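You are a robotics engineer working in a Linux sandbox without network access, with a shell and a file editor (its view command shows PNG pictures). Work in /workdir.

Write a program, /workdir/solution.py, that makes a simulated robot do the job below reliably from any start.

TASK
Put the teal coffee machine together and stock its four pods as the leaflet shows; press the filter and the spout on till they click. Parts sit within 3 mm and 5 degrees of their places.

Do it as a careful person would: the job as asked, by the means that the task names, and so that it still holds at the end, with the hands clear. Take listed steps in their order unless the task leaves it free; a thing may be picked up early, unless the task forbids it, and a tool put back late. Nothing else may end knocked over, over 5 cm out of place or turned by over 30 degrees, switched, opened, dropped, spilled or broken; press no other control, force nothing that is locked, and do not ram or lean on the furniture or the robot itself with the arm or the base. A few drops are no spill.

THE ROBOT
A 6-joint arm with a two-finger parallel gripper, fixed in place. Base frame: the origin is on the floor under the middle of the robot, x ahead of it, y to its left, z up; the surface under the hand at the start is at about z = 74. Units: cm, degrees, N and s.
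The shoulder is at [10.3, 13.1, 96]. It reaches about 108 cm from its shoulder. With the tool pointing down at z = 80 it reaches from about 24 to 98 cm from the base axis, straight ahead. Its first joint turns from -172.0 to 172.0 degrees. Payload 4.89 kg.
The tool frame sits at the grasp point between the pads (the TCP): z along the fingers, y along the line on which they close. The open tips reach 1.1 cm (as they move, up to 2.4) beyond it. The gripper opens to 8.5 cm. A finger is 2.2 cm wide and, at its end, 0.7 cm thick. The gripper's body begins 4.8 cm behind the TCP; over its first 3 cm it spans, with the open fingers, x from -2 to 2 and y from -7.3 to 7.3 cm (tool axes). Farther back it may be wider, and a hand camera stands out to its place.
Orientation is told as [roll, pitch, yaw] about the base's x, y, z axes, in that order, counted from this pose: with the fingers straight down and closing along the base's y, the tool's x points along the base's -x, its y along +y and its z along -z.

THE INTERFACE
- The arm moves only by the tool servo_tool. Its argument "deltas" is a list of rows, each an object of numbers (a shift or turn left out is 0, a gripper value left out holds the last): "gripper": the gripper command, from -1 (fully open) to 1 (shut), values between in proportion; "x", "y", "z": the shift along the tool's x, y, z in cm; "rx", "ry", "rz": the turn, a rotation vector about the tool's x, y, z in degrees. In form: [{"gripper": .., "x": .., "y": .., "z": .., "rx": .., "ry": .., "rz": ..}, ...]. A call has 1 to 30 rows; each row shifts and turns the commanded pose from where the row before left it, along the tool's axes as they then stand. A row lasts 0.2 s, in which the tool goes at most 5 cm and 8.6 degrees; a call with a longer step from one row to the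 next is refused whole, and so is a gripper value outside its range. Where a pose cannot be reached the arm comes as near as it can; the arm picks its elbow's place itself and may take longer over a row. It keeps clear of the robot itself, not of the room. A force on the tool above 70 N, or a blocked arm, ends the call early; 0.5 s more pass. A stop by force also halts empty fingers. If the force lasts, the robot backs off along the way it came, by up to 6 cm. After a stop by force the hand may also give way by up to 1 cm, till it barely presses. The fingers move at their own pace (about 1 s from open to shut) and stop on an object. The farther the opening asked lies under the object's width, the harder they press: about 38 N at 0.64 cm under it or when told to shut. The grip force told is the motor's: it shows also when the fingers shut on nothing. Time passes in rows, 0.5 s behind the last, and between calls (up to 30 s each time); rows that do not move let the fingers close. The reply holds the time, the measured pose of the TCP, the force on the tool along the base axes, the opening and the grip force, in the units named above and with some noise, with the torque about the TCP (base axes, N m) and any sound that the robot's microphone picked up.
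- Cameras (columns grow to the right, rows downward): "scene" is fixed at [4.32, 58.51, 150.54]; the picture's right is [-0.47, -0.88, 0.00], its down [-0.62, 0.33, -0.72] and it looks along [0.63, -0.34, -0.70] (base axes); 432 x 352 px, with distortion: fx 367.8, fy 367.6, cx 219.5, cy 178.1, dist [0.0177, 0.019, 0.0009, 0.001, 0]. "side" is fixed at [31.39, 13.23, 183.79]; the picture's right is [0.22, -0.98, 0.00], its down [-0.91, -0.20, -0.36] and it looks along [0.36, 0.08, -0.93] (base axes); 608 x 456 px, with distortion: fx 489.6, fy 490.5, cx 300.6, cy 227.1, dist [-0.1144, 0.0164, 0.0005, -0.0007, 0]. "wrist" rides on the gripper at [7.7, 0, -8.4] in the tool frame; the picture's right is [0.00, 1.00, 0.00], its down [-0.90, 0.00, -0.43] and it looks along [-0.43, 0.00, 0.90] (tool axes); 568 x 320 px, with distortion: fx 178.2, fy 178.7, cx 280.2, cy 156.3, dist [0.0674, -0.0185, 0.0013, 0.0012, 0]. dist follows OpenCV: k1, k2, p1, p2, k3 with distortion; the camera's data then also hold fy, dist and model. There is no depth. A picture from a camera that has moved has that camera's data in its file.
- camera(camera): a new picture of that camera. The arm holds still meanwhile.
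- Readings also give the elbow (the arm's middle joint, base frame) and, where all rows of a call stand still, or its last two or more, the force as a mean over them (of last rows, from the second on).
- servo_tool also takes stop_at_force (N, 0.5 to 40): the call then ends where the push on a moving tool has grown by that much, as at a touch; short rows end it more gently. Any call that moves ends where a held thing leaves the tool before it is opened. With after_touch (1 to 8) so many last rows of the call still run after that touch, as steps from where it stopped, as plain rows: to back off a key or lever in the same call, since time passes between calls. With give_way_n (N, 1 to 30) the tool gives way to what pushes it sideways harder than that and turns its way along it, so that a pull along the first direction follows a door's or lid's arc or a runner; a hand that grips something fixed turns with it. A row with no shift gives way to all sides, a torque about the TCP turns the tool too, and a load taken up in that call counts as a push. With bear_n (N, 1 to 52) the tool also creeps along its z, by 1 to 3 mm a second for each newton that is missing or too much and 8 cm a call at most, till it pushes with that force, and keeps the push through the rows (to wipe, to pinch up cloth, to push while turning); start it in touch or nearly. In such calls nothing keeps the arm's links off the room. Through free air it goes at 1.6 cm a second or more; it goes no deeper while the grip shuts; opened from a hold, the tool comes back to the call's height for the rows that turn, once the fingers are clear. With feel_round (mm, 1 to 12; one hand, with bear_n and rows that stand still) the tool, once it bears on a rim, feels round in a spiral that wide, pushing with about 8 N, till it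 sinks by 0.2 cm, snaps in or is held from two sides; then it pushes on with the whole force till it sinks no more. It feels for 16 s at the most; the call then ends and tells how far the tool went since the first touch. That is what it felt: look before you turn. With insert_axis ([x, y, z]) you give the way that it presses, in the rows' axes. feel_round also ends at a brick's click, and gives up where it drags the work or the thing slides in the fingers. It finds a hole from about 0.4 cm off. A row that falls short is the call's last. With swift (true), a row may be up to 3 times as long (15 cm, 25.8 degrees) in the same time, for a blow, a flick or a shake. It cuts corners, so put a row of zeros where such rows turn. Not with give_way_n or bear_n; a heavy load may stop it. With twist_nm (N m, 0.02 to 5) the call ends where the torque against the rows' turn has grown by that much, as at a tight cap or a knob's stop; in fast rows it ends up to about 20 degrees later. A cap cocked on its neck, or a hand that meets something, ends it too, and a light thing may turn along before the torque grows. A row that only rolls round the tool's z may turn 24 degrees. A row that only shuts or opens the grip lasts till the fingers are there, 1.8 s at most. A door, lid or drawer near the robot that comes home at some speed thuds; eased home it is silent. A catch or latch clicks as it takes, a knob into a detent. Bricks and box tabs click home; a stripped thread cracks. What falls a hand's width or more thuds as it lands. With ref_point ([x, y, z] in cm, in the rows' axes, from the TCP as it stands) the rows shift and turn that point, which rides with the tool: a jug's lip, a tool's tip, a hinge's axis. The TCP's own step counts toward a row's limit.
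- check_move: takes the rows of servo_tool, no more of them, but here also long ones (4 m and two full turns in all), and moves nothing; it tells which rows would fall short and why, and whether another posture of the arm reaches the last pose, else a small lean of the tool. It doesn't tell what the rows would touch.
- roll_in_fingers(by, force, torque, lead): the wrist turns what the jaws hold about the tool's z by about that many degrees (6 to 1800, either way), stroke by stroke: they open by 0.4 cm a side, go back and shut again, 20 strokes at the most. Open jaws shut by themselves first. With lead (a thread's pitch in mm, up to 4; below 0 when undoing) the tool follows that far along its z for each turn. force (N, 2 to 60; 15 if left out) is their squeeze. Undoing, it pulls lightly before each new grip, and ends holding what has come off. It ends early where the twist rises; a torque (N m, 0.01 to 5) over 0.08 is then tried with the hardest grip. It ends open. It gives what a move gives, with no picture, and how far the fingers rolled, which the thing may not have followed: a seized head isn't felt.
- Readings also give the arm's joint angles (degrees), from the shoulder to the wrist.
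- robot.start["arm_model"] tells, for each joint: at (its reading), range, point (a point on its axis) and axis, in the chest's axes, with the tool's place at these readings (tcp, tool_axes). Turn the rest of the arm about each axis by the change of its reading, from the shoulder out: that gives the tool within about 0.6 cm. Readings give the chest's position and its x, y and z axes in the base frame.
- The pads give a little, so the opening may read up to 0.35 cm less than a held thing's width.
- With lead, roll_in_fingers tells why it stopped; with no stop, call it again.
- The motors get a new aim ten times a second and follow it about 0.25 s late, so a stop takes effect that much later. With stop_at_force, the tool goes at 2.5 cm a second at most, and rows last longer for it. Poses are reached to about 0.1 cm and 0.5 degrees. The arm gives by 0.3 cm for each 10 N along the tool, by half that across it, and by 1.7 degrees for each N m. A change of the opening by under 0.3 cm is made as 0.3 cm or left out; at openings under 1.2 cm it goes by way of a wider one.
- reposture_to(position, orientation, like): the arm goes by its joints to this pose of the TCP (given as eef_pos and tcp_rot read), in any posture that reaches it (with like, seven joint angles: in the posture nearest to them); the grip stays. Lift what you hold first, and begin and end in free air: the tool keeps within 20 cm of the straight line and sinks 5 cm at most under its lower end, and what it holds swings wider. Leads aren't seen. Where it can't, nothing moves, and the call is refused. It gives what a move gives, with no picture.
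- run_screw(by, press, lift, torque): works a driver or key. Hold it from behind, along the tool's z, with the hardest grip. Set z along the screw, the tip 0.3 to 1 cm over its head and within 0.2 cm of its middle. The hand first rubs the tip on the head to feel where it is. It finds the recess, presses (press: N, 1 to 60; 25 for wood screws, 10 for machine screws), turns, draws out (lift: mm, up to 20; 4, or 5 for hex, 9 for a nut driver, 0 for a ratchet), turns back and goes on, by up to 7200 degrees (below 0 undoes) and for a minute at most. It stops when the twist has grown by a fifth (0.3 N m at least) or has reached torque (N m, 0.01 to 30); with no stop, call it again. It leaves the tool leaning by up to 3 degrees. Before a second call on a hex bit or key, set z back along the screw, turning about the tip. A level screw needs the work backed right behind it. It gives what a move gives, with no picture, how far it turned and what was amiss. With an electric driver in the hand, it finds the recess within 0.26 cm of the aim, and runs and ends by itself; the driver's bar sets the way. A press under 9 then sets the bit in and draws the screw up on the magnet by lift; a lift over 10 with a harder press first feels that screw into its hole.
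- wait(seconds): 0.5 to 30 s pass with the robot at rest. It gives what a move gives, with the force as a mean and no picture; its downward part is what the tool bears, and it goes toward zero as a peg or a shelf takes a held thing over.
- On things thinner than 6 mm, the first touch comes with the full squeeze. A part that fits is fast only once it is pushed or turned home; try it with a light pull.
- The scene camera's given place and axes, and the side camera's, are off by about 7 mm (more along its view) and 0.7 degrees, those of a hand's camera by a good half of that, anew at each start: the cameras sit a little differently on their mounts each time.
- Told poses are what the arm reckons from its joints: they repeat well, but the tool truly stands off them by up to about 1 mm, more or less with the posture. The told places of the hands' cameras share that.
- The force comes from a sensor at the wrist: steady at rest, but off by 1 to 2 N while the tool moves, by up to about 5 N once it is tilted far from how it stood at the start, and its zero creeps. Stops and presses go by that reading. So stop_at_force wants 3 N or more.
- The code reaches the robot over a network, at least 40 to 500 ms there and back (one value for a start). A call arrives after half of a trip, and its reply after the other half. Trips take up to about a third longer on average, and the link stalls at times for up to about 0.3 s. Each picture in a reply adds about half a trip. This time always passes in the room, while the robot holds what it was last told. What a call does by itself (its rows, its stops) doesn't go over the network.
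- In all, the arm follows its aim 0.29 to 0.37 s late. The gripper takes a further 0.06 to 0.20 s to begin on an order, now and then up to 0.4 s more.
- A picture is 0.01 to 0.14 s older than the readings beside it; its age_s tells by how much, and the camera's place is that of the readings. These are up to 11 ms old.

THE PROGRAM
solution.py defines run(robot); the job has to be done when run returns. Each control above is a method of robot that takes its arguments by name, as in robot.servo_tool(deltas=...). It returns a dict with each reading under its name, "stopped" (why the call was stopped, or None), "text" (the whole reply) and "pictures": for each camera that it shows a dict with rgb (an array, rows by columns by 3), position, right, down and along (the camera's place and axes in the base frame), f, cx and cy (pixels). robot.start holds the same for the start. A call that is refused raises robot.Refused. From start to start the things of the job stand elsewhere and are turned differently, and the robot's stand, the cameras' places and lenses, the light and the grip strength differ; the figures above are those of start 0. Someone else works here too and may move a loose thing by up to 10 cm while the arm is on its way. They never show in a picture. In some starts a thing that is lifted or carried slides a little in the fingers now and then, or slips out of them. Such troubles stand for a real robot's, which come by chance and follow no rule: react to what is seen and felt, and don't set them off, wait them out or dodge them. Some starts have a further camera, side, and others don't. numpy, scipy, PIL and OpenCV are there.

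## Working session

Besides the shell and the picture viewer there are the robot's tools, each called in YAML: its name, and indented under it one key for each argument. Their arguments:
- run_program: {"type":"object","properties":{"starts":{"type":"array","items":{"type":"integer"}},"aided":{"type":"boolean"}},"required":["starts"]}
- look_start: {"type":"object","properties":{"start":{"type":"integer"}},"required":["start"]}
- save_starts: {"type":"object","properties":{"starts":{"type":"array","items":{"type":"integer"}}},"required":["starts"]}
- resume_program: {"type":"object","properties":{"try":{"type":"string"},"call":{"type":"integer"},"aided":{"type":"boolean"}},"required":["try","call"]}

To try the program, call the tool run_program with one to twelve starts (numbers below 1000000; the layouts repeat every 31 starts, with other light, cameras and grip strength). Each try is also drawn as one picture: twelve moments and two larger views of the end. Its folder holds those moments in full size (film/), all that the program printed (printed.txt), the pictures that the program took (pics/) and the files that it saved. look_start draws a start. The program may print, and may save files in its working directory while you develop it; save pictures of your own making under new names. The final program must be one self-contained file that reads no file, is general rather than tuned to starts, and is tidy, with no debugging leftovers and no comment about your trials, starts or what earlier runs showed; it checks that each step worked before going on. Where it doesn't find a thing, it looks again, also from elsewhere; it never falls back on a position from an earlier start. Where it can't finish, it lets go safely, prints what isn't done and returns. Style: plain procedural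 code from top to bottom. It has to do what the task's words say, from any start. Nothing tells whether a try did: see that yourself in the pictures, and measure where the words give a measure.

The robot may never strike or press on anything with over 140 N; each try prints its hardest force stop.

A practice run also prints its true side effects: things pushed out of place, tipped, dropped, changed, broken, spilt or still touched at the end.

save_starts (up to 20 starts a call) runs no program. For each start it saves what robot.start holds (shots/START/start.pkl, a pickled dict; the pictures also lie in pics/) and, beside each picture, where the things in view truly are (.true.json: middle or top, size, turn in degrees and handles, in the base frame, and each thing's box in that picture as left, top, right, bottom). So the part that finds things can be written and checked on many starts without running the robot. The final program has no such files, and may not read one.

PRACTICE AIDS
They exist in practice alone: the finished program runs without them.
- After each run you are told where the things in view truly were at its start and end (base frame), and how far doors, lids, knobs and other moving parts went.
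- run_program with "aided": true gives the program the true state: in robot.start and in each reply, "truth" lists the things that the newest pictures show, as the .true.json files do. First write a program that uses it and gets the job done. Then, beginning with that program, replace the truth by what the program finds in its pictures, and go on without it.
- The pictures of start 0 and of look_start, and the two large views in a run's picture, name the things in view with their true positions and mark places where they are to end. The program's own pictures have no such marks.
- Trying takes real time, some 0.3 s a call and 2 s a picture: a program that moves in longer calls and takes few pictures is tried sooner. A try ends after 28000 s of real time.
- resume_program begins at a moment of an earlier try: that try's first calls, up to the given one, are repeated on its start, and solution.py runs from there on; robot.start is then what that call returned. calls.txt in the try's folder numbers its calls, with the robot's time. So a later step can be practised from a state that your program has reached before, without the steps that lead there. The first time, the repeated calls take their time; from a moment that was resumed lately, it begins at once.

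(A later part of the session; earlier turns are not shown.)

```bash
cd /workdir && cat src/70_act.py; cat hooks.py dev.py
```

```text
# ---------------------------------------------------------------- handling the parts


def levelled(T):
    """A pose that is nearly upright, made quite upright."""
    return pose(T[:3, 3], swing(T[:3, 2], Z) @ T[:3, :3]) if tilt_of(T) < 3 else T


def confirm(w, name, views):
    """Refit a loose part to the views; False if the newest one doesn't show it there."""
    T = levelled(w.where[name])
    lean = 0.3 if tilt_of(T) < 1 and name != 'spout' else 2.0
    T = refine(w, views, name, T, [0.25, 0.25, 0.15, lean, lean, 2.5])
    score, pixels = likeness(w, views[-1:], name, T)
    if score > 0.3 or pixels < 20:
        w.where[name] = T
    return w.where[name] is T


def study(w, name):
    """Look at a part from its ends and sides, to tell how it leans and which end is which."""
    thing, T = MODELS[name], w.where[name]
    along = unit(T[:3, 1 if name == 'spout' else 2] * [1, 1, 0] + 1e-3)
    views = []
    for bearing in (90, 0, -90, 180):
        side = unit(turn(Z, bearing) @ along + 0.85 * Z)
        with suppress(OutOfReach):
            views.append(look_at(w, apply(T, thing.centre), 13 + thing.radius, 40, side=side, ignore=[name]))
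    w.where[name] = best_fit(w, views, name, T)
    return views


def locate(w, name):
    """Look at a part afresh, and for it if it isn't where it was.  Returns views that show it."""
    thing, views = MODELS[name], []
    if name in w.where:
        w.hint[name] = apply(w.where[name], thing.centre)
        for elevation in (72, 55):
            with suppress(OutOfReach):
                views = [look_at(w, w.hint[name], 17 + thing.radius, elevation, views, ignore=[name])]
                review(w, views[0], [name])
                if confirm(w, name, views):
                    break
        else:
            del w.where[name]
    if name not in w.where:
        views = search(w, name, w.hint[name])
        if not views:
            raise Trouble(f'the {name} was not found')
    if name == 'spout' or tilt_of(w.where[name]) > 8:
        views = study(w, name) or views
        if likeness(w, views, name, w.where[name])[0] < 0.25:
            w.mistaken[name] = apply(w.where.pop(name), thing.centre)
            raise Trouble(f'something else was taken for the {name}')
    corners = apply(w.where[name], thing.corners)
    w.floor = np.clip(corners[:, 2].min(), TABLE, TABLE + TRAY)
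    w.wall = np.clip(apply(inverse(bench(w)), corners)[:, 1].max(), w.wall, WALL_GAP[1])
    return views


def fit_held(w, view, aside, down, swivel):
    """The held part's pose in the hand, fitted to a view within these doubts, and its likeness."""
    name, (_, y, z) = w.held.name, view.tool[:3, :3].T
    downward = unit(0.05 * z - Z + y[2] * y)
    T = refine(w, [view], name, view.tool @ w.held.pose, [aside, 0.03, down, 0.2, swivel, 0.2],
               np.c_[np.cross(y, downward), y, downward], apply(inverse(w.held.pose), Z))
    return inverse(view.tool) @ T, *likeness(w, [view], name, T)


def check_hold(w, view):
    """Follow the held part if it has slid in the fingers, most likely downward and swivelling."""
    best, score, _ = fit_held(w, view, 0.03, 0.03, 0.2)
    for aside, down, swivel in ((0.04, 0.4, 4), (0.08, 1.0, 12), (0.6, 0.6, 8)):
        slid, better, pixels = fit_held(w, view, aside, down, swivel)
        if better > max(score + 0.045 + 40 * aside / (pixels + 1), 0.35):
            best, score = slid, better
    w.held.slid |= length((best - w.held.pose)[:3, 3]) > 0.15
    w.held.pose = best
    view.load = {w.held.name: view.tool @ best}


def pick_up(w, name, plan, views):
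    """Close the fingers on a part, after a last look at it from just short of the grasp."""
    group, relative = plan.group, inverse(w.where[name]) @ plan.pick
    w.balked.append((plan.pick, finger_tips(plan.pick, group)))
    set_opening(w, group.opening)
    if not travel(w, plan.pick @ pose(-4.5 * Z)):
        raise Trouble(f'there is no way to the {name}')
    if not confirm(w, name, views + [look(w)]):
        raise Trouble(f'the {name} is no longer where it was')
    goal = w.where[name] @ relative
    for back, stride in ((3.5, 0.5), (0, 0.4)):
        slide(w, goal @ pose(-back * Z), stride, stop_at_force=7, settle=0 if back else 1)
        if length(w.tool[:3, 3] - apply(goal, -back * Z)) > 0.4:
            raise Trouble(f'the fingers met something on their way to the {name}')
    set_opening(w, 0)
    view, skew = look(w), abs(group.skew)
    T = refine(w, [view], name, skewed(goal, -group.skew / 2) @ inverse(plan.grasp),
               [0.12 + skew / 100] * 2 + [0.08, 0.4, 0.4, 0.7 + skew / 2], pivot=apply(plan.grasp, Z))
    if not -0.6 < w.width - group.width < 0.45 + skew / 12:
        set_opening(w, group.opening)
        rise(w, 5)
        del w.where[name]
        raise Trouble(f'the fingers did not close on the {name}')
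    del w.where[name], w.balked[-1]
    w.held = SimpleNamespace(name=name, width=w.width, pose=inverse(w.tool) @ T, slid=False)
    w.floor = TABLE + TRAY
    rise(w, 3)


def rise(w, height):
    """Lift the hand by about that much, by the way with the most room."""
    ways = [way_up(w.aim, direction)[:int(height / 0.6) + 1] for direction in (Z, -w.aim[:3, 2])]
    tools = max(ways, key=lambda way: len(way) * clearance(w, way, w.width, load_points(w)).clip(-1, 1).mean()
                + len(way) + (way is ways[0]))
    servo(w, tools[1:] if len(tools) > 1 else tools)


def let_go(w):
    """Open the fingers a little and draw them clear."""
    name, width = w.held.name, w.held.width
    T, w.held = w.tool @ w.held.pose, None
    set_opening(w, width + 1.0)
    w.where[name], w.aim = T, w.tool
    rise(w, 5)


def tool_over(w, target, height):
    """The tool's pose that holds the part so high above a target."""
    return shifted(target @ inverse(w.held.pose), height * Z)


def height_over(w, target):
    return (w.tool @ w.held.pose)[2, 3] - target[2, 3]


def set_down(w, spots):
    """Put the held part on one of these spots of the table, as upright as the grasp allows."""
    name, release = w.held.name, min(w.held.width + 1, WIDEST)
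    poses, sites = landings(name)[0], (pose(spots + TRAY * Z)[:, None] @ spins(12)).reshape(-1, 4, 4)
    for _ in range(3):
        costs = landing_costs(name, inverse(w.held.pose)[None], release)[0]
        good = np.argsort(costs)[:12]
        targets = sites @ poses[good, None]
        tools = tool_over(w, targets, 0)
        cost = (costs[good, None] + posture_cost(tools) + angle_between(tools, w.tool) / 120
                + np.arange(len(sites)) // 12 * 0.3)
        cost = crowding(w, name, [tools, shifted(tools, 3 * Z), tools @ pose(-4 * Z)], release, cost)
        target = targets.reshape(-1, 4, 4)[cost.argmin()]
        if np.isinf(cost.min()) or not travel(w, tool_over(w, target, 2)):
            break
        before = w.held.pose
        check_hold(w, look(w))
        if angle_between(before, w.held.pose) < 5:
            slide(w, tool_over(w, target, -0.9), 0.12, stop_at_force=4)
            return let_go(w)
    raise Trouble(f'the {name} could not be set down')


def follow_machine(w, views):
    """Refit the machine to the views; if the newest shows it gone, find it and return False."""
    T = refine(w, views, 'machine', w.where['machine'], [0.15, 0.15, 0.08, 0.1, 0.1, 0.4])
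    score, pixels = likeness(w, views[-1:], 'machine', T)
    if score > 0.25 or pixels < 100:
        note_place(w, 'machine', T)
        return True
    if not search(w, 'machine', T[:3, 3]):
        raise Trouble('the machine was not found')
    return False


def hover(w, name, place):
    """Bring the held part just over its place, and check on part and machine there."""
    for _ in range(3):
        seat = w.where['machine'] @ place
        if not travel(w, tool_over(w, seat, STEPS[name].depth + 1.5), feeling=10):
            raise Trouble(f'there is no way to the place of the {name}')
        view = look(w)
        check_hold(w, view)
        if follow_machine(w, [view]):
            if clearance(w, tool_over(w, w.where['machine'] @ place, 0)[None], w.width)[0] < 0:
                raise Trouble(f'the {name} no longer sits in the fingers as planned')
            return
    raise Trouble('the machine does not stay in its place')


def ease_off(w):
    """Back away from a push until the hand barely presses."""
    if length(np.array(w.reply['force'])) > 6:
        servo(w, [shifted(w.aim, 0.025 * np.array(w.reply['force']))])
        w.aim = w.tool


def lower_in(w, step, seat):
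    """Lower the held part till it touches, work it in if need be, and tell whether it is home."""
    def home(within):
        ease_off(w)
        return w.clicked if step.click else height_over(w, seat) < within

    def press():
        if height_over(w, seat) > step.depth - 4:   # deeper in, the part doesn't show
            check_hold(w, look(w))
        deeper = shifted(w.aim, -np.clip(height_over(w, seat) + 1.0, 0.5, 2.6) * Z)
        slide(w, deeper, 0.1, stop_at_force=28 if step.click else 12, settle=1)

    w.clicked = False
    slide(w, tool_over(w, seat, step.depth + 0.7), 0.3)
    for height, stride in ((step.depth - 0.8, 0.1), (1.5, 0.35), (-0.5, 0.1)):
        if height < height_over(w, seat):
            if not slide(w, tool_over(w, seat, height), stride, stop_at_force=5, settle=0):
                break
    beside_hole = step.click and height_over(w, seat) > 0.7
    if not home(0.1) and not beside_hole:
        press()
    if not home(0.12) or w.held.slid and step.depth < 1:   # a low rim is hard to tell by height
        servo(w, [w.aim] * 3, bear_n=10, feel_round=4, insert_axis=(-w.tool[2, :3]).tolist())
        if step.click and not home(0):
            press()
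    return home(0.25)


def put_in(w, name, place):
    """Seat the held part in its place on the machine."""
    try:
        for _ in range(3):
            hover(w, name, place)
            if lower_in(w, STEPS[name], w.where['machine'] @ place):
                return let_go(w)
            height = height_over(w, w.where['machine'] @ place)
            rise(w, STEPS[name].depth + 2 - height)
            if height < -1:     # it has given way in the fingers
                break
        raise Trouble(f'the {name} does not go in')
    except Trouble:
        seat = w.where['machine'] @ place
        if not w.held and length((w.hint[name] - seat[:3, 3])[:2]) < 3:
            w.where[name] = seat    # it slipped right over its place, so look there first
        raise


def sits_right(w, name, place):
    """Whether pictures from two sides show the part in its place; if not, note where it is."""
    thing, step, views = MODELS[name], STEPS[name], [look(w)]
    top = apply(w.where['machine'] @ place, thing.corners[:, 2].max() * Z)
    with suppress(OutOfReach):
        views.append(look_at(w, top, 20, 75 if step.depth > 3 else 50, views, ignore=[name]))
    follow_machine(w, views)
    seat = w.where['machine'] @ place
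    flipped = nudged(seat, np.r_[0, 0, 0, 180 * seat[:3, 0]], thing.centre)
    if markings(w, views, name, flipped) > markings(w, views, name, seat) + 0.1 and not step.click:
        w.where[name] = flipped
        return False
    lean = np.clip(14 / thing.radius, 2, 6)
    T = w.where[name] = refine(w, views, name, seat, [0.25, 0.25, 0.25, lean, lean, 3])
    score, pixels = likeness(w, views, name, refine(w, views, name, seat, [0.04, 0.04, 0.06, 0.3, 0.3, 0.5]))
    if pixels < 60:
        return True
    points = outline_in(w, views, name, seat, 1).points
    off = np.percentile(length(points - apply(T @ inverse(seat), points)), 75)
    allowed = 1.0 if step.click else 0.5 if step.depth > 1 else 0.3
    return score > 0.15 and (off < allowed or likeness(w, views, name, T)[0] < score + 0.04)


def drag_out(w, name):
    """Bear on a part with the shut fingers and draw it to where it has more room."""
    thing, T = MODELS[name], w.where[name]
    points, middle = apply(T, thing.skin.at), apply(T, thing.balance)
    shifts = 8 * turn(Z, np.arange(0, 360, 30)) @ X
    now, *later = [room_for(w, points + k * shifts[:, None], 0.0, [name]) for k in (0, 0.2, 0.5, 1)]
    merit = (later[-1] - 10 * (now.clip(0, 0.5) - np.min(later, 0)).clip(0)
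             - np.abs(length((middle + shifts - SHOULDER)[:, :2]) - 60) / 4
             + np.random.random(len(shifts)))       # so that a blocked way isn't tried for ever
    top = points[(thing.skin.normal @ T[2, :3] > 0.8) & ~hidden(middle + 99 * Z, points, w.where)]
    top = top[np.argsort(length((top - middle)[:, :2]))[:15:3]]
    bearing, lean, roll = np.mgrid[0:360:45, 0:41:20, 0:360:45].reshape(3, -1)
    hands = pose(rotation=turn(Z, bearing) @ turn(Y, 180 - lean) @ turn(Z, roll)) @ pose(-tip_depth(0) * Z)
    tools = (pose(top)[:, None] @ hands).reshape(-1, 4, 4)
    cost = posture_cost(tools) + np.repeat(length((top - middle)[:, :2]), len(hands))
    cost = crowding(w, None, [shifted(tools, k * Z) for k in (1.2, 4)], 0, cost)
    set_opening(w, 0)
    for shift in shifts[np.argsort(-merit)[:4]]:
        total = crowding(w, name, [shifted(tools, k * shift) for k in (0, 0.5, 1)], 0, cost)
        if np.isfinite(total).any() and travel(w, shifted(tools[total.argmin()], 2 * Z)):
            slide(w, shifted(w.aim, -2.8 * Z), 0.15, stop_at_force=4)
            start = w.tool
            slide(w, shifted(w.aim, shift), 0.4, bear_n=7, give_way_n=12, insert_axis=(-w.tool[2, :3]).tolist())
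            w.where[name] = shifted(T, (w.tool - start)[:3, 3] * [1, 1, 0])
            return rise(w, 4)


def make_room(w, name):
    """Free a part for a grasp: set its nearest neighbour aside if that can help, else drag it out."""
    def gap(other):
        return length(apply(w.where[other], MODELS[other].centre) - middle) - MODELS[other].radius

    middle = apply(w.where[name], MODELS[name].centre)
    loose = [part for part in STEPS if part in w.where and part not in [name, *w.seated]]
    cleared = SimpleNamespace(**{**vars(w), 'where': {k: T for k, T in w.where.items() if k not in loose}})
    if loose and plan_move(cleared, name, direct=False):
        other = min(loose, key=gap)
        views = locate(w, other)
        plan = plan_move(w, other, direct=False)
        if plan:
            spots = bare_spots(w, other, shun=middle)
            pick_up(w, other, plan, views)
            return set_down(w, spots)
    drag_out(w, name)


def install(w, name):
    """One go at a part: to its place if a single grasp allows it, else to a stopover."""
    views = locate(w, name)
    plan = plan_move(w, name, direct=True)
    if plan is None or plan.cost > 9 and tilt_of(w.where[name]) > 15:
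        plan = plan_move(w, name, direct=False) or plan
    if plan is None:
        make_room(w, name)
        raise Trouble(f'no grasp on the {name} can be reached')
    spots = bare_spots(w, name) if plan.place is None else None
    pick_up(w, name, plan, views)
    if plan.place is None:
        return set_down(w, spots)
    put_in(w, name, plan.place)
    if not sits_right(w, name, plan.place):
        raise Trouble(f'the {name} does not sit right')
    w.seated[name] = plan.place
    note_place(w, 'machine', w.where['machine'])


def look_over(w):
    """Check that the uncovered parts still sit in their places; those that don't are loose again."""
    views = look_round(w, apply(w.where['machine'], 8 * Z), 28, [85, 65, 65])
    follow_machine(w, views)
    covered = ['brew unit', 'whisk', 'float', 'filter'] + [step.on for step in STEPS.values()]
    for name, place in list(w.seated.items()):
        if name not in covered and not STEPS[name].click:
            T = refine(w, views, name, w.where[name], [0.08, 0.08, 0.08, 0.5, 0.5, 0.5])
            if likeness(w, views, name, T)[0] < 0.4 and not sits_right(w, name, place):
                print(f'{name}: it has left its place')
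                del w.seated[name]


def assemble(w):
    """Install the parts in the leaflet's order, starting a part afresh after any trouble."""
    for name in [name for name in STEPS if name not in w.seated]:
        troubled, w.balked = False, []
        for _ in range(12):
            try:
                if troubled:
                    rise(w, 5)
                    follow_machine(w, look_round(w, apply(w.where['machine'], 4 * Z), 34, [80]))
                if w.held:
                    set_down(w, bare_spots(w, w.held.name))
                troubled = False
                install(w, name)
            except (Trouble, w.robot.Refused) as trouble:
                print(f'{name}: {trouble}; trying again')
                troubled = True
            if name in w.seated:
                break
        else:
            raise Trouble(f'the {name} could not be put in')


def run(robot):
    w = SimpleNamespace(robot=robot, held=None, where={}, seated={}, hint={}, mistaken={}, balked=[],
                        clicked=False, floor=TABLE + 27, wall=WALL_GAP[0], mount_doubt=0.5)
    note_reply(w, robot.start)
    w.aim = w.tool
    picture = robot.start['pictures']['wrist']
    axes = Rotation.from_matrix(np.transpose([picture[key] for key in ('right', 'down', 'along')]))
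    w.mount = inverse(w.tool) @ pose(picture['position'], axes.as_matrix())
    try:
        survey(w)
        for _ in range(3):
            assemble(w)
            look_over(w)
            if len(w.seated) == len(STEPS):
                break
    except (Trouble, robot.Refused) as trouble:
        print(f'Giving up: {trouble}')
    with suppress(Trouble, robot.Refused):
        if w.held:
            slide(w, shifted(w.aim, (TABLE - w.aim[2, 3]) * Z), 0.3, stop_at_force=4)
            let_go(w)
        rise(w, 12)
    missing = [name for name in STEPS if name not in w.seated]
    print('Not done: ' + ', '.join(missing) if missing else 'The machine is put together and stocked.')
# ---- dev hooks
import os,sys,time,pickle,traceback
np.set_printoptions(suppress=True,linewidth=220,precision=2)
NAMES={'teal coffee machine':'machine','drip tray':'drip tray','red float':'float','cup grid':'cup grid','grey pod box':'pod box','grey box lid':'box lid','frother jug':'jug','frother whisk':'whisk','round frother lid':'round lid','clear water tank':'tank','black tank lid':'tank lid','brew unit':'brew unit','teal machine hood':'hood','gold coffee pod':'gold pod','purple coffee pod':'purple pod','green coffee pod':'green pod'}
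D=SimpleNamespace(f=None,calls=0,pics=0,truth={},w=None,t0=time.time(),cpu=0,depth=0)
def LOG(*a):
    if D.f is None: D.f=open('log.txt','w')
    print(f'[{D.calls}]',*a,file=D.f,flush=True)
class Spy:
    def __init__(s,r): s.r=r;s.start=r.start;s.Refused=r.Refused
    def __getattr__(s,k):
        f=getattr(s.r,k)
        def g(**a):
            D.calls+=1;r=f(**a)
            if r.get('truth'):
                t=r['truth'];t=t['things'] if isinstance(t,dict) else t
                D.truth={NAMES.get(x['name'],x['name']):x for x in t}
            o={x:y for x,y in a.items() if x!='deltas'}
            if k!='camera':
                txt=[l for l in r['text'].split('\n') if not l.split(':')[0].strip() in ('clock','eef_pos','tcp_rot','force','moment','gripper_width','finger_force','joint angles','elbow','chest position','chest axes','mean force',"joints allow a turn about the tool's z of")]
                txt=[l.replace('the force on the tool changed by as much as was asked','FORCE').split('; the commanded')[0] for l in txt]
                h=''
                if D.w and D.w.held:
                    T=pose(r['eef_pos'],Rotation.from_euler('xyz',r['tcp_rot'],degrees=True).as_matrix()@DOWNWARD)@D.w.held.pose
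                    h=apply(inverse(D.w.where['machine']@STEPS[D.w.held.name].place),T[:3,3])
                if 'heard' in r['text'] and not D.depth: D.depth=1;LOG('KEYS',list(r))
                if r['stopped'] or 'bear_n' in o or txt: LOG('   ',len(a.get('deltas',[])),*[f'{x[:7]}={y}' for x,y in o.items() if x!='insert_axis'],'F',r['force'],'M',r['moment'],'w',r['gripper_width'],'at',h,'|',' '.join(txt)[:400])
            return r
        return g
def terr(name,T):
    t=D.truth.get(name)
    if not t or tilt_of(T)>20: return ''
    c=apply(T,MODELS[name].centre)
    y=(np.degrees(np.arctan2(T[1,0],T[0,0]))-t['yaw']+90)%180-90
    return f"err {c-t['centre']}"+(f' yaw {y:.1f}' if MODELS[name].turns<3 else '')
_look=look
def look(w):
    v=_look(w);v.id=D.calls;D.w=w
    d=dict(vars(v));d['image']=cv2.imencode('.png',v.image.clip(0,255).round().astype(np.uint8))[1];d['free']=cv2.imencode('.png',v.free.astype(np.uint8))[1]
    d['truth']=D.truth
    pickle.dump((d,w.mount,dict(w.where),dict(w.seated),w.width),open(f'view{v.id:03d}.pkl','wb'));return v
def wrap(n,after=None,before=None):
    f=globals()[n]
    def g(*a,**k):
        s=before(*a,**k) if before else None
        r=f(*a,**k)
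        if after: after(r,s,*a,**k)
        return r
    globals()[n]=g
def snap(w,name):
    d={k:v for k,v in vars(w).items() if k not in ('robot','reply')};d['held']=w.held and vars(w.held)
    pickle.dump(d,open(f'state{D.calls:03d}.pkl','wb'));LOG('=====',name,'clock',w.reply['clock'],'real',round(time.time()-D.t0))
wrap('install',before=snap)
wrap('survey',lambda r,s,w:LOG('survey',{n:terr(n,T) for n,T in list(w.where.items())[:3]}))
wrap('search',lambda r,s,w,n,*a,**k:LOG('  search ->',n,bool(r),w.where.get(n,np.eye(4))[:3,3],'tilt',tilt_of(w.where.get(n,np.eye(4))).round(),r and np.round(likeness(w,r,n,w.where[n]),2)),lambda w,n,near,**k:LOG('  search',n,near,k))
wrap('confirm',lambda r,s,w,n,v:LOG('  confirm',r,np.round(likeness(w,v[-1:],n,w.where[n]),2),'moved',w.where[n][:3,3]-s[:3,3],'z',w.where[n][2,3].round(2),terr(n,w.where[n])),lambda w,n,v:w.where[n])
wrap('study',lambda r,s,w,n:LOG('  study',np.round(likeness(w,r,n,w.where[n]),2),'dark',round(markings(w,r,n,w.where[n]),2),'up',w.where[n][2,:],'turned',angle_between(s,w.where[n]).round()),lambda w,n:w.where[n])
wrap('plan_move',lambda p,s,w,n,**k:LOG('  plan',k,p and f'cost {p.cost:.1f} width {p.group.width} skew {p.group.skew} tcp {p.grasp[:3,3]} pick tilt {180-tilt_of(p.pick):.0f} put tilt {p.place is not None and round(180-tilt_of(p.place@p.grasp))} cpu {time.process_time()-s:.1f}'),lambda *a,**k:time.process_time())
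wrap('pick_up',lambda r,s,w,n,p,v:LOG('  picked w',w.width,'held-plan',step_between(np.eye(4),w.held.pose@p.grasp),terr(n,w.tool@w.held.pose)))
wrap('check_hold',lambda r,s,w,v:LOG('  hold',step_between(np.eye(4),w.held.pose@inverse(s)),np.round(likeness(w,[v],w.held.name,v.tool@w.held.pose),2),'w',w.width,terr(w.held.name,w.tool@w.held.pose)),lambda w,v:w.held.pose)
wrap('follow_machine',lambda r,s,w,v:LOG('  machine',r,step_between(s,w.where['machine']),np.round(likeness(w,v[-1:],'machine',w.where['machine']),2),terr('machine',w.where['machine'])),lambda w,v:w.where['machine'])
def _lg(w):
    e=step_between(w.where['machine']@STEPS[w.held.name].place,w.tool@w.held.pose);LOG('  let go at',e[:3],'tilt',tilt_of(w.tool@w.held.pose).round(1),'F',w.reply['force'])
wrap('let_go',before=_lg)
wrap('drag_out',lambda r,s,w,n:LOG('  dragged',n,w.where[n][:3,3]-s[:3,3],D.truth.get(n)),lambda w,n:w.where[n])
def _sr(r,s,w,n,place):
    t,m=D.truth.get(n),D.truth.get('machine');e=''
    if t: e=apply(inverse(w.where['machine']@STEPS[n].place),t['centre'])-MODELS[n].centre
    LOG('  sits',r,'seen',step_between(w.where['machine']@place,w.where[n]),'TRUE off seat',e)
wrap('sits_right',_sr)
_run=run;_survey=survey;_print=print
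def print(*a,**k):
    _print(*a,**k)
    if not k:
        t=D.truth.get(str(a[0]).split(':')[0]);LOG('PRINT',*a,t and {x:y for x,y in t.items() if x in ('centre','yaw','size','tilt')})
def run(robot):
    global survey,note_reply
    if os.path.exists('/workdir/subset.txt'):
        sets=[l.strip().split(',') for l in open('/workdir/subset.txt') if l.strip()]
        keep=sets[int(os.getcwd().split('start')[-1])//31%len(sets)]
        _sv=survey
        def survey(w):
            _sv(w)
            for n in list(STEPS):
                if n not in keep: del STEPS[n]
    if os.path.exists('/workdir/resume.pkl'):
        d=pickle.load(open('/workdir/resume.pkl','rb'))
        def survey(w): vars(w).update(d);w.held=d['held'] and SimpleNamespace(**d['held'])
        robot.start['pictures']={'wrist':dict(position=[0,0,0],right=X,down=Y,along=Z)}
    try: _run(Spy(robot))
    except Exception: LOG(traceback.format_exc());_print('CRASH')
    LOG('END',D.w and list(D.w.seated),'real',round(time.time()-D.t0),'cpu',round(time.process_time()))
_lo=look_over
def look_over(w):
    global likeness
    _l=likeness;S={}
    def likeness(w,v,n,T):
        r=_l(w,v,n,T);S.setdefault(n,round(float(r[0]),2));return r
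    _lo(w);likeness=_l;LOG('  look_over',S)
wrap('wedged_sighting',lambda r,s,w,v,n,c:LOG('  wedged',n,[(round(float(m),2),apply(T,MODELS[n].centre).round(1).tolist(),int(tilt_of(T))) for m,_,T in r],'cpu',round(time.process_time()-s)),lambda *a:time.process_time())
import pickle,sys,time,glob,json,os
sys.path.insert(0,'/workdir')
from build import source
exec(compile(source(),'prog','exec'))
from mont import mont
import util
NAMES={'teal coffee machine':'machine','drip tray':'drip tray','red float':'float','cup grid':'cup grid','grey pod box':'pod box','grey box lid':'box lid','frother jug':'jug','frother whisk':'whisk','round frother lid':'round lid','clear water tank':'tank','black tank lid':'tank lid','brew unit':'brew unit','teal machine hood':'hood','gold coffee pod':'gold pod','purple coffee pod':'purple pod','green coffee pod':'green pod'}
def true_where(s):
    return {NAMES[k]:pose([*t['centre'][:2],t['foot_top_z'][0]],turn(Z,t['yaw'])) for k,t in util.truth(s%31).items()}
def load_views(path):
    mount,log=pickle.load(open(path,'rb'))
    w=SimpleNamespace(mount=mount,mount_doubt=.5,where={},held=None,floor=TABLE+TRAY,seated={},hint={})
    V=[]
    for p,w.tool,w.width in log: V.append(view_from(w,p))
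    w.aim=w.tool
    return w,V
def rgb(v,mask=True):
    im=v.image.clip(0,255).astype(np.uint8).copy()
    if mask:
        c,_=cv2.findContours(v.free.astype(np.uint8),cv2.RETR_LIST,cv2.CHAIN_APPROX_NONE);cv2.drawContours(im,c,-1,(0,255,0),1)
    return im
def shot_view(s,c):
    p=util.load_pic(f'/workdir/shots/{s}/pics/000_{c}')
    T=pose(p['position'],Rotation.from_matrix(np.array([p['right'],p['down'],p['along']]).T).as_matrix())
    w=SimpleNamespace(mount=np.eye(4),tool=T,width=8.5,mount_doubt=.5,where={},held=None,floor=TABLE+TRAY,seated={},hint={})
    if c=='wrist':
        w.mount=pose([7.68,0,-8.46],np.array([[0,1,0],[-.9028,0,-.4301],[-.4301,0,.9028]]).T);w.tool=T@inverse(w.mount)
        return w,view_from(w,p)
    w.mount=pose([0,0,100]);w.tool=T@inverse(w.mount)
    return w,view_from(w,p)
SHOTS=sorted(int(os.path.basename(d)) for d in glob.glob('/workdir/shots/*'))
def draw(w,v,where,im=None,scale=1,col=(255,255,0)):
    im=cv2.resize(rgb(v,False),None,fx=scale,fy=scale,interpolation=cv2.INTER_CUBIC) if im is None else im
    for n,T in where.items():
        p=edge_profiles(w,v,n,T,1)
        if p is None: continue
        for u in (project(w,v,p.points)[0]+.5)*scale-.5: cv2.circle(im,tuple(int(q*16) for q in u),9,col,-1,cv2.LINE_AA,4)
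    return im
def yaw_of(T): return np.degrees(np.arctan2(T[1,0],T[0,0]))
np.set_printoptions(suppress=True,linewidth=220,precision=2)
def crop(w,v,p,cm=7,px=220,gamma=.75,where=None):
    u=project(w,v,np.array([p]))[0][0];size=cm*v.lens[0,0]/apply(inverse(v.tool@w.mount),p)[2];k=px/2/size
    A=np.array([[k,0,px/2-k*u[0]],[0,k,px/2-k*u[1]]],float)
    im=cv2.warpAffine((255*(v.image.clip(0,255)/255)**gamma).astype(np.uint8),A,(px,px),flags=cv2.INTER_CUBIC)
    for n,T in (where or {}).items():
        e=edge_profiles(w,v,n,T,1)
        if e:
            for q in project(w,v,e.points)[0]@A[:,:2].T+A[:,2]: cv2.circle(im,tuple(int(a*16) for a in q),10,(255,255,0),-1,cv2.LINE_AA,4)
    return im
def lv(run,k):
    d,mount,where,seated,width=pickle.load(open(f'/workdir/runs/{run}/view{k:03d}.pkl','rb'))
    d['image']=cv2.imdecode(d['image'],1).astype(np.float32);d['free']=cv2.imdecode(d['free'],0).astype(bool)
    v=SimpleNamespace(**d)
    w=SimpleNamespace(mount=mount,mount_doubt=.2,where=where,seated=seated,mistaken={},wall=16,balked=[],held=None,floor=TABLE+TRAY,hint={},width=width,tool=v.tool,aim=v.tool)
    return w,v
def vids(run): return sorted(int(os.path.basename(f)[4:-4]) for f in glob.glob(f'/workdir/runs/{run}/view*.pkl'))
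def lstate(run,k):
    w=SimpleNamespace(**pickle.load(open(f'/workdir/runs/{run}/state{k:03d}.pkl','rb')))
    if w.held: w.held=SimpleNamespace(**w.held)
    w.wall=getattr(w,'wall',16)
    return w
```

```bash
cd /workdir && cat e62.py; echo ------; cat e63.py; echo ------; cat e21.py; echo -----; cat e59.py; echo ----; cat ed.py; cat lg.py; ls runs | tail -30
```

```text
exec(open('/workdir/dev.py').read())
run='021_start386'
w,_=lv(run,17);V=[lv(run,i)[1] for i in (17,19,21,23)]
print(w.where.keys())
middle=apply(w.where['machine'],4*Z);beside=apply(inverse(bench(w)),middle)[0]
c=apply(bench(w),(beside-34,-18,0))
f=candidates(w,V,['drip tray'],c,27,usual_poses,TABLE+.2)
print([(round(float(s),2),T[:3,3].round(1).tolist(),int(yaw_of(T))) for s,_,T in f])
f=matches(w,V,list(STEPS),c,27)
for m,n,T in sorted(f,key=lambda i:-i[0])[:26]: print(n,round(m,3),T[:3,3],int(yaw_of(T)),int(tilt_of(T)),np.round(likeness(w,V,n,T),2))
T=pose([41.7,43.2,74.4],turn(Z,147));print(likeness(w,V,'drip tray',refine(w,V,'drip tray',T,[.1,.1,.1,.5,.5,1])))
------
exec(open('/workdir/dev.py').read())
run='021_start385'
c=np.array([60.3,-57.2,77.7]);out=[]
for i in [i for i in vids(run) if 288<i<420]:
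    w,v=lv(run,i);e=eye_of(w,v)-c
    if length(e)<40 and project(w,v,c[None])[1][0]: out.append((i,crop(w,v,c,11,220)))
w=lv(run,min(i for i in vids(run) if i>1366))[0];T=w.where['brew unit'];pickle.dump(T,open('brew385.pkl','wb'));print(T)
for i in [i for i in vids(run) if 1355<i<1367]: out.append((i,crop(*lv(run,i),c,11,220,where={'brew unit':T})))
mont([o[1] for o in out[:14]+out[-4:]],'v/a.png',6,labels=[str(o[0]) for o in out[:14]+out[-4:]])
------
exec(open('/workdir/dev.py').read())
import re
for run in sys.argv[1:]:
    ids=vids(run);ids=ids[4:] if run[-3:] in ("316","317","321") else ids
    W=[lv(run,i) for i in ids[:15]];w=W[-1][0];V=[v for _,v in W];t=time.time()
    w.where={n:w.where[n] for n in ('machine','leaflet')};w.mount_doubt=.5
    middle=apply(w.where['machine'],4*Z);beside=apply(inverse(bench(w)),middle)[0];found=[]
    for side,tray in ((-1,V[7:11]),(1,V[11:15])):
        found+=matches(w,tray,list(STEPS),apply(bench(w),(beside+side*34,-18,0)),27)
    adopt(w,found,.11);out=[]
    for n in STEPS:
        r=sorted([a for a in found if a[1]==n],key=lambda a:-a[0])
        if n not in w.where: out.append(f'MISSING {n} {[round(a[0],2) for a in r[:2]]}');continue
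        T=w.where[n];m=[a[0] for a in r if a[2] is T][0]
        tr=V[-1].truth.get(n) if hasattr(V[-1],'truth') else None
        d=length((apply(T,MODELS[n].centre)-tr['centre'])[:2]) if tr else 0
        alt=[a[0] for a in r if length(a[2][:2,3]-T[:2,3])>3 or abs(tilt_of(a[2])-tilt_of(T))>20]+[0]
        if m<.25 or d>.5 or alt[0]>.8*m or tilt_of(T)>4: out.append(f'{n} m{m:.2f} alt{alt[0]:.2f} d{d:.1f} tilt{tilt_of(T):.0f}')
    print(run,round(time.time()-t),'; '.join(out),flush=True)
    if run[-3:] in ('315','321'):
        for n in ('whisk','float'):
            for a in sorted([a for a in found if a[1]==n],key=lambda a:-a[0])[:4]: print(n,round(a[0],2),a[2][:3,3],tilt_of(a[2]).round(),V[-1].truth[n]['centre'])
        print('filter',w.where.get('filter',np.eye(4))[:3,3])
-----
exec(open('/workdir/dev.py').read())
run='019_start372'
w0,_=lv(run,329);TT=pickle.load(open('hood372.pkl','rb'))
vs=[lv(run,i)[1] for i in (402,335,341,347)]
c=np.array([68,18.3,74])
names=sys.argv[1].split(',')
for name in names:
    w=SimpleNamespace(**vars(w0));w.where=dict(w0.where);w.where['hood']=TT;true=w.where.pop(name,None)
    t=time.process_time()
    f=wedged_sighting(w,vs,name,c)
    th=MODELS[name];print(name,np.round(likeness(w,vs,name,refine(w,vs,name,true,[.1,.1,.1,1,1,1])),2),has_room(w,name,true),end=" ")
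    print(name,round(time.process_time()-t),'true',true is not None and apply(true,th.centre),[(round(float(m),2),apply(T,th.centre).round(1).tolist(),int(tilt_of(T))) for m,_,T in f],flush=True)
----
def ed(name,*pairs):
    import glob
    p=glob.glob(f'/workdir/src/{name}*.py')[0];s=open(p).read()
    for a,b in zip(pairs[::2],pairs[1::2]):
        assert s.count(a)==1,(name,s.count(a),a[:80])
        s=s.replace(a,b)
    open(p,'w').write(s)
def fn(name,func,new):
    import glob,re
    p=glob.glob(f'/workdir/src/{name}*.py')[0];s=open(p).read()
    m=re.search(r'(@lru_cache\(None\)\n)?^def '+func+r'\(.*?(?=\n\n\n|\n*\Z)',s,re.S|re.M);assert m,func
    s=s[:m.start()]+new.strip('\n')+s[m.end():]
    open(p,'w').write(s.replace('\n\n\n\n\n\n','\n\n\n'))
import sys,re
run,a,b=sys.argv[1],int(sys.argv[2]),int(sys.argv[3])
for l in open(f'/workdir/runs/{run}/log.txt'):
    m=re.match(r'\[(\d+)\]',l)
    if m and a<=int(m[1])<=b and 'KEYS' not in l:
        l=re.sub(r' M \[.*?\]','',l.strip());l=re.sub(r'\s+',' ',l).replace('[ ','[').replace(' ]',']').replace("{'direct': True}",'D').replace("{'direct': False}",'S').replace('stopped in ','').replace('; trying again','')
        l=re.sub(r"'size': \[.*?\], ",'',l)
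        if len(sys.argv)<5 or re.search(sys.argv[4],l): print(l[:190])
017_start354
017_start355
017_start358
017_start371
018_start371
019_start347
019_start372
019_start373
019_start374
019_start375
019_start376
019_start377
019_start378
019_start379
019_start380
019_start381
019_start382
020_start372
021_start379
021_start383
021_start384
021_start385
021_start386
021_start387
021_start388
021_start389
021_start390
021_start391
021_start392
021_start393
```

```bash
cd /workdir && python3 summ.py 021 | cut -c1-220 | head -120
```

```text
## 021_start379  real 1530 cpu 117
[304]tank lid: slid [-0.2  0.  -4.1]   0.69 447.22] w 3.99 err [ 0.03 -0.14  0.04] yaw 0.1
[307]tank lid: 5 bear_n=10 feel_ro=4 F [2.7, -2.9, 9.3] at [-0.03 -0.24 -0.06] | the tool went since the first touch: [-0.31,
[429]green pod: slid [ 0.1  0.2 -4.1]   0.54 111.55] w 2.62 err [-0.14 -0.17 -0.24]
[432]green pod: 5 bear_n=10 feel_ro=4 F [-0.6, 0.7, -0.3] at [ 0.17 -0.03 -0.13] | the tool went since the first touch: [0.02,
[478]gold pod: 16 stop_at=12 F [0.3, 0.5, 0.7] at [-0.07  0.09  0.08] | stopped in row 6: FORCE
## 021_start383  real 1548 cpu 120
[43]search -> float True [72.94 16.22 73.93] tilt 4.0 [  0.52 196.62]
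[144]whisk: hold err   0.46 166.  ] w 1.29 err [-0.04  0.09 -0.3 ]
[309]brew unit: 13 stop_at=12 F [0.3, -0.4, 1.3] at [-0.    0.02  0.13] | stopped in row 8: FORCE
[310]brew unit: 5 bear_n=10 feel_ro=4 F [8.1, -2.4, 6.4] at [-0.13 -0.04  0.12] | the tool went since the first touch: [-0.13,
[335]hood: slid [ 0.1 -0.1 -5. ]   0.53 256.05] w 1.4 err [-0.31 -0.03 -0.  ] yaw 0.1
[336]hood: 14 stop_at=12 F [0.5, -0.3, 0.8] at [ 0.11 -0.44  0.21] | stopped in row 9: FORCE
[337]hood: 5 bear_n=10 feel_ro=4 F [3.2, -0.6, 6.9] at [ 0.09 -0.5   0.09] | the tool went since the first touch: [-0.06,
## 021_start384  real 1608 cpu 116
[49]drip tray: 16 stop_at=12 F [-0.6, -0.5, 1.2] at [ 0.06  0.03 -0.03] | stopped in row 12: FORCE
[93]pod box: 16 stop_at=12 F [-1.1, -0.8, 0.0] at [-0.01  0.07  0.  ] | stopped in row 12: FORCE
[121]search -> float True [25.42 36.37 73.98] tilt 1.0 [  0.79 212.95]
[397]red pod: sits False seen [-0.27 -0.31 -0.1  -4.87  8.23  0.02] TRUE off seat
[420]red pod: slid [ 0.1 -0.1 -6.6]   0.43 106.49] w 2.66 
[424]red pod: 15 stop_at=12 F [0.1, 0.2, 0.9] at [0.02 0.06 0.36] | stopped in row 7: FORCE
[425]red pod: 5 bear_n=10 feel_ro=4 F [0.1, 1.1, 0.4] at [ 0.01 -0.03  0.17] | the tool went since the first touch: [-0.04, 
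[448]green pod: 13 stop_at=12 F [-0.1, -0.5, 1.5] at [ 0.02  0.09 -0.15] | stopped in row 11: FORCE
[471]purple pod: 15 stop_at=12 F [0.0, -2.8, -1.0] at [ 0.03 -0.08 -0.04] | stopped in row 10: FORCE
## 021_start385  real 4635 cpu 1114
[385]search -> brew unit False [0. 0. 0.] tilt 0.0 None
[485]search -> brew unit False [0. 0. 0.] tilt 0.0 None
[566]search -> brew unit False [0. 0. 0.] tilt 0.0 None
[660]search -> brew unit False [0. 0. 0.] tilt 0.0 None
[761]search -> brew unit False [0. 0. 0.] tilt 0.0 None
[869]search -> brew unit False [0. 0. 0.] tilt 0.0 None
[970]search -> brew unit False [0. 0. 0.] tilt 0.0 None
[1072]search -> brew unit False [0. 0. 0.] tilt 0.0 None
[1160]search -> brew unit False [0. 0. 0.] tilt 0.0 None
[1254]search -> brew unit False [0. 0. 0.] tilt 0.0 None
[1355]search -> brew unit True [ 60.84 -53.96  76.99] tilt 77.0 [  0.44 751.17]
## 021_start386  real 1769 cpu 128
[46]drip tray: slid [-0.2 -0.  13.4]   0.38 500.93] w 5.79 err [ 33.87 -24.11   3.68] yaw -11.8
[49]drip tray: 5 bear_n=10 feel_ro=4 F [-3.5, 8.9, 8.7] at [-0.01  1.15 -0.06] | the tool went since the first touch: [0.65, 
[55]drip tray: sits False seen [-0.08 -0.1  -0.55 -3.97 -2.68 -2.22] TRUE off seat [-40.97  -7.13  -1.8 ]
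[70]drip tray: hold err   0.25 599.44] w 5.84 err [ 34.05 -23.97   3.94] yaw -12.1
[77]drip tray: sits False seen [-0.07  0.   -0.61 -1.47 -2.48 -0.06] TRUE off seat [-40.97  -7.13  -1.87]
[140]search -> drip tray True [54.67 57.47 75.37] tilt 178.0 [  0.61 496.57]
[161]search -> spout False [48.09 40.1  77.17] tilt 179.0 None
[241]search -> drip tray True [41.71 43.21 74.38] tilt 1.0 [   0.61 1491.39]
[258]drip tray: 27 stop_at=12 F [-1.1, -0.2, 3.2] at [0.05 0.2  1.81] | stopped in row 8: FORCE
[259]drip tray: 5 bear_n=10 feel_ro=4 F [-1.6, 1.0, 7.8] at [0.15 0.07 1.72] | the tool went since the first touch: [-0.09, -0
[267]drip tray: 27 stop_at=12 F [-0.5, -0.1, 1.5] at [-0.03 -0.02  1.81] | stopped in row 7: FORCE
[268]drip tray: 5 bear_n=10 feel_ro=4 F [0.5, -2.1, 9.0] at [0.04 0.06 1.79] | the tool went since the first touch: [0.06, -0.
[275]drip tray: slid [ 0.1  0.2 -3. ]   0.61 622.88] w 5.79 err [-0.01  0.02 -0.03] yaw -0.2
[276]drip tray: 27 stop_at=12 F [-0.1, -0.2, 4.2] at [0.04 0.07 1.73] | stopped in row 8: FORCE
## 021_start387  real 1432 cpu 113
[76]search -> jug True [51.34 40.96 74.35] tilt 0.0 [   0.67 1054.21]
[360]hood: 19 stop_at=12 F [0.3, -0.3, 0.4] at [ 0.07 -0.05  0.  ] | stopped in row 16: FORCE
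[391]spout: 5 bear_n=10 feel_ro=4 F [-0.6, -0.5, 1.1] at [-0.    0.09  0.14] | the tool went since the first touch: [0.04,
## 021_start388  real 1752 cpu 114
[45]drip tray: slid [0.1 0.6 1.4]   0.78 641.73] w 5.8 err [-0.04  0.03 -0.12] yaw -0.7
[48]drip tray: 5 bear_n=10 feel_ro=4 F [1.0, -1.2, 2.0] at [-0.09 -0.14 -0.05] | the tool went since the first touch: [-0.18,
[70]jug: 16 stop_at=12 F [-0.1, -0.4, 0.9] at [-0.1   0.35  0.06] | stopped in row 11: FORCE
[96]pod box: hold err   0.15 482.38] w 5.6 err [ 2.01  1.81 -0.11] yaw 0.1
[99]pod box: slid [-0.4  1.2 22.6]   0.36 541.  ] w 5.6 
[100]pod box: 15 stop_at=12 F [0.0, -0.3, 0.1] at [-0.02 -3.16  0.19] | stopped in row 10: FORCE
[101]pod box: 5 bear_n=10 feel_ro=4 F [5.8, -0.2, 8.1] at [-0.12 -3.19 -0.16] | the tool went since the first touch: [0.26, 
[107]pod box: sits False seen [-0.01  0.03  0.27 -3.47 -0.38  0.51] TRUE off seat [ 0.01 -2.77  0.61]
[130]pod box: hold err   0.2  451.25] w 5.6 err [ 2.27  2.04 -0.13] yaw 0.3
[133]pod box: hold err   0.18 450.73] w 5.6 err [ 2.32  2.04 -0.1 ] yaw 0.3
[134]pod box: 18 stop_at=12 F [0.6, 0.6, 0.9] at [0.01 0.06 0.59] | stopped in row 8: FORCE
[135]pod box: 5 bear_n=10 feel_ro=4 F [3.9, -0.4, 8.6] at [-0.13 -0.2   0.63] | the tool went since the first touch: [-0.14,
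[139]pod box: hold err   0.18 447.29] w 5.6 err [ 2.27  2.1  -0.15] yaw 0.4
[142]pod box: hold err   0.17 450.82] w 5.6 err [ 2.34  2.11 -0.13] yaw 0.4
## 021_start389  real 1388 cpu 104
[71]jug: 15 stop_at=12 F [0.9, 0.0, 0.5] at [-0.05  0.11 -0.06] | stopped in row 12: FORCE
[72]jug: 5 bear_n=10 feel_ro=4 F [0.9, -0.5, 0.0] at [-0.1   0.28  0.01] | the tool went since the first touch: [-0.19,
## 021_start390  real 1497 cpu 108
[56]search -> drip tray True [49.46 33.33 74.19] tilt 2.0 [   0.67 1489.76]
## 021_start391  real 1422 cpu 108
[70]jug: 13 stop_at=12 F [-0.2, 0.4, 1.1] at [0.02 0.1  0.15] | stopped in row 8: FORCE
[71]jug: 5 bear_n=10 feel_ro=4 F [0.5, 1.7, 0.9] at [-0.07 -0.02  0.18] | the tool went since the first touch: [-0.07, 
[266]tank lid: slid [ 0.   0.4 -1.5]   0.71 258.13] w 1.4 err [-0.02  0.06 -0.13] yaw 0.1
[270]tank lid: 5 bear_n=10 feel_ro=4 F [-1.2, 1.8, 8.3] at [ 0.02 -0.07 -0.38] | the tool went since the first touch: [0.03, 
[323]search -> hood True [89.4  12.92 74.38] tilt 0.0 [   0.76 1077.02]
[455]gold pod: slid [-0.   0.3  2.4]   0.63 160.53] w 2.68 err [-0.   -0.06  0.02]
[456]gold pod: 11 stop_at=12 F [1.2, 0.5, 1.5] at [ 0.11 -0.06 -0.01] | stopped in row 7: FORCE
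[457]gold pod: 5 bear_n=10 feel_ro=4 F [1.2, 1.8, 0.3] at [-0.06 -0.15  0.02] | the tool went since the first touch: [-0.11, 
## 021_start392  real 1484 cpu 117
[72]jug: 13 stop_at=12 F [0.1, -0.2, 0.8] at [ 0.02 -0.07  0.13] | stopped in row 9: FORCE
[73]jug: 5 bear_n=10 feel_ro=4 F [-9.7, -4.4, 9.4] at [-0.18  0.45  0.18] | the tool went since the first touch: [0.31,
[115]search -> float True [42.71 60.2  74.45] tilt 1.0 [  0.7  213.28]
[363]spout: slid [-0.4  0.  12.5]   0.73 195.63] w 7.6 
[392]spout: 5 bear_n=10 feel_ro=4 F [0.0, 0.4, 2.8] at [ 0.09 -0.13  0.09] | the tool went since the first touch: [-0.08, 
## 021_start393  real 1466 cpu 106
[139]whisk: sits True seen [ 0.1   0.01 -0.11 -0.7  -0.34  0.01] TRUE off seat [-0.27  0.01 -0.02]
[427]green pod: sits True seen [-0.03 -0.08  0.01 -0.12  0.04  0.02] TRUE off seat [-0.27 -0.02  0.04]
```

```bash
cd /workdir && python3 lg.py 021_start388 80 175
```

```text
[80] confirm False [0.14 574.92] moved [0. 0. 0.] z 74.3 err [1.3 2.74 -0.1] yaw -0.9
[80] PRINT pod box: the pod box is no longer where it was {'centre': [47.5, 60.9, 78.4], 'yaw': -44.0, 'tilt': 0}
[83] machine True [-0.01 -0.04 0.04 -0.04 0.03 -0.09] [0.66 2348.31] err [-0.03 -0.02 0.] yaw 0.2
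[83] ===== pod box clock 208.2 real 258
[85] confirm True [0.42 465.68] moved [0.63 -0.54 0.07] z 74.37 err [1.93 2.2 -0.03] yaw 0.2
[85] plan D cost 1.4 width 5.6 skew 0 tcp [0. -0. 9.22] pick tilt 0 put tilt 0 cpu 0.2
[88] confirm True [0.38 533.09] moved [-0.02 -0.05 0.] z 74.37 err [1.91 2.16 -0.03] yaw -0.1
[93] picked w 5.6 held-plan [0.07 0.05 0.04 -0.02 0.01 0.] err [1.84 1.98 -0.03] yaw -0.1
[96] hold [0.02 -0.01 0.01 0.03 0.05 -0.02] [0.15 482.38] w 5.6 err [2.01 1.81 -0.11] yaw 0.1
[96] machine True [-0.06 0.04 -0.08 0.01 -0.03 0.1] [0.57 1995.2] err [-0.04 0.05 -0.07] yaw 0.3
[98] 16 stop_at=5 F [0.3, 0.0, 0.1] w 5.6 at [0. -0.09 0.75] | row 10: FORCE
[99] hold [-0.42 0.01 1.16 0.01 22.58 0.03] [0.36 541.] w 5.6
[100] 15 stop_at=12 F [0.0, -0.3, 0.1] w 5.6 at [-0.02 -3.16 0.19] | row 10: FORCE
[101] 5 bear_n=10 feel_ro=4 F [5.8, -0.2, 8.1] w 5.6 at [-0.12 -3.19 -0.16] | the tool went since the first touch: [0.26, 0.25, -0.44]
[102] let go at [-0.12 -3.23 -0.16] tilt 25.2 F [3.4, -0.3, 4.1]
[107] machine True [0.03 -0.01 0.06 0.05 0.05 0.02] [0.62 2002.97] err [-0.02 0.01 -0.02] yaw 0.3
[107] sits False seen [-0.01 0.03 0.27 -3.47 -0.38 0.51] TRUE off seat [0.01 -2.77 0.61]
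[107] PRINT pod box: the pod box does not sit right {'centre': [63.2, 35.3, 80.8], 'yaw': -51.0, 'tilt': 10}
[110] machine True [0.01 -0.01 0.04 -0.06 0.11 0.01] [0.51 2036.71] err [-0.01 -0.01 0.02] yaw 0.3
[110] ===== pod box clock 277.1 real 348
[112] confirm True [0.37 426.09] moved [-0.03 0.04 0.02] z 76.49 err [2.28 2.02 -0.32] yaw 1.7
[112] plan D cost 0.9 width 5.6 skew 0 tcp [0. -0. 7.42] pick tilt 4 put tilt 0 cpu 0.2
[115] confirm False [0.27 574.24] moved [0. 0. 0.] z 76.49 err [2.28 2.02 -0.32] yaw 1.7
[115] PRINT pod box: the pod box is no longer where it was {'centre': [63.2, 35.3, 80.8], 'yaw': -51.0, 'tilt': 10}
[118] machine True [0.01 -0.02 -0.01 -0.07 -0.02 -0.02] [0.65 2133.27] err [-0.01 -0.02 0.01] yaw 0.3
[118] ===== pod box clock 292.5 real 364
[120] confirm True [0.35 463.11] moved [0.07 -0.18 -0.05] z 76.44 err [2.31 1.89 -0.37] yaw -0.3
[120] plan D cost 1.7 width 5.6 skew 0 tcp [0. -2.4 7.42] pick tilt 4 put tilt 0 cpu 0.2
[123] confirm True [0.33 543.86] moved [-0.03 -0.03 0.02] z 76.46 err [2.28 1.87 -0.35] yaw -0.1
[128] picked w 5.6 held-plan [-0.09 0.11 0.02 0.21 -0.3 -0.42] err [2.32 2.04 -0.26] yaw 0.2
[130] hold [-0. -0.01 0. -0.01 -0. 0.04] [0.2 451.25] w 5.6 err [2.27 2.04 -0.13] yaw 0.3
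[130] machine True [-0.02 -0.01 -0.06 0.01 -0.13 -0.05] [0.6 2075.21] err [-0.04 0.01 -0.05] yaw 0.3
[132] 15 stop_at=5 F [0.3, -0.1, 0.3] w 5.6 at [0. 0.05 0.65] | row 11: FORCE
[133] hold [-0. 0.01 -0. -0.01 -0.02 -0.03] [0.18 450.73] w 5.6 err [2.32 2.04 -0.1] yaw 0.3
[134] 18 stop_at=12 F [0.6, 0.6, 0.9] w 5.6 at [0.01 0.06 0.59] | row 8: FORCE
[135] 5 bear_n=10 feel_ro=4 F [3.9, -0.4, 8.6] w 5.6 at [-0.13 -0.2 0.63] | the tool went since the first touch: [-0.14, -0.19, 0.0]
[139] hold [-0. -0. 0. -0.01 -0. 0.04] [0.18 447.29] w 5.6 err [2.27 2.1 -0.15] yaw 0.4
[139] machine True [-0.03 0.01 -0. -0. -0.05 -0.] [0.6 2069.84] err [-0.06 0.05 -0.05] yaw 0.3
[141] 16 stop_at=5 F [0.1, -0.6, 0.7] w 5.6 at [0.09 0.04 0.63] | row 12: FORCE
[142] hold [-0.01 0.01 -0.01 -0.01 -0.03 -0.02] [0.17 450.82] w 5.6 err [2.34 2.11 -0.13] yaw 0.4
[143] 18 stop_at=12 F [0.4, 0.0, 0.3] w 5.6 at [0.06 0.07 0.63] | row 8: FORCE
[144] 5 bear_n=10 feel_ro=4 F [-1.7, 0.2, 6.8] w 5.6 at [-0.01 -0.07 0.62] | the tool went since the first touch: [-0.18, 0.07, 0.01]
[148] hold [-0. -0. -0. 0. -0.01 0.01] [0.19 450.83] w 5.6 err [2.27 2.08 -0.18] yaw 0.3
[148] machine True [0.04 -0.02 -0. 0. -0.06 0.01] [0.6 2090.88] err [-0.06 0.01 -0.05] yaw 0.3
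[150] 15 stop_at=5 F [0.3, -0.3, 0.4] w 5.6 at [-0.02 0.02 0.61] | row 11: FORCE
[151] hold [0. 0. 0. -0.01 -0.01 -0.01] [0.18 450.85] w 5.6 err [2.3 2.13 -0.17] yaw 0.3
[152] 18 stop_at=12 F [0.5, 0.8, 1.2] w 5.6 at [-0.01 0.05 0.58] | row 9: FORCE
[153] 5 bear_n=10 feel_ro=4 F [7.3, -0.1, 8.0] w 5.6 at [-0.16 0.18 0.69] | the tool went since the first touch: [-0.1, 0.19, 0.06]
[155] PRINT pod box: the pod box does not go in {'centre': [62.9, 35.2, 82.5], 'yaw': -48.0, 'tilt': 7}
[158] machine True [0.02 -0. 0.01 -0.04 -0.01 0.01] [0.5 1871.49] err [-0.04 -0. -0.05] yaw 0.3
[166] hold [0. 0. 0.01 -0.03 0.03 -0.01] [0.18 450.61] w 5.6 err [-2.67 -1.57 -0.19] yaw 0.1
[167] 27 stop_at=4 F [0.0, -0.4, 0.7] w 5.6 at [50.22 -22.55 -1.96] | row 20: FORCE
[167] let go at [50.22 -22.55 -1.96] tilt 0.2 F [0.0, -0.4, 0.7]
[169] ===== pod box clock 432.5 real 555
[171] confirm False [0.09 463.84] moved [0. 0. 0.] z 74.3 err [-2.74 -1.74 0.3] yaw 1.1
[173] confirm False [0.18 470.73] moved [0. 0. 0.] z 74.3 err [-2.74 -1.74 0.3] yaw 1.1
[173] search pod box [80.56 -15.84 78.3] {}
```

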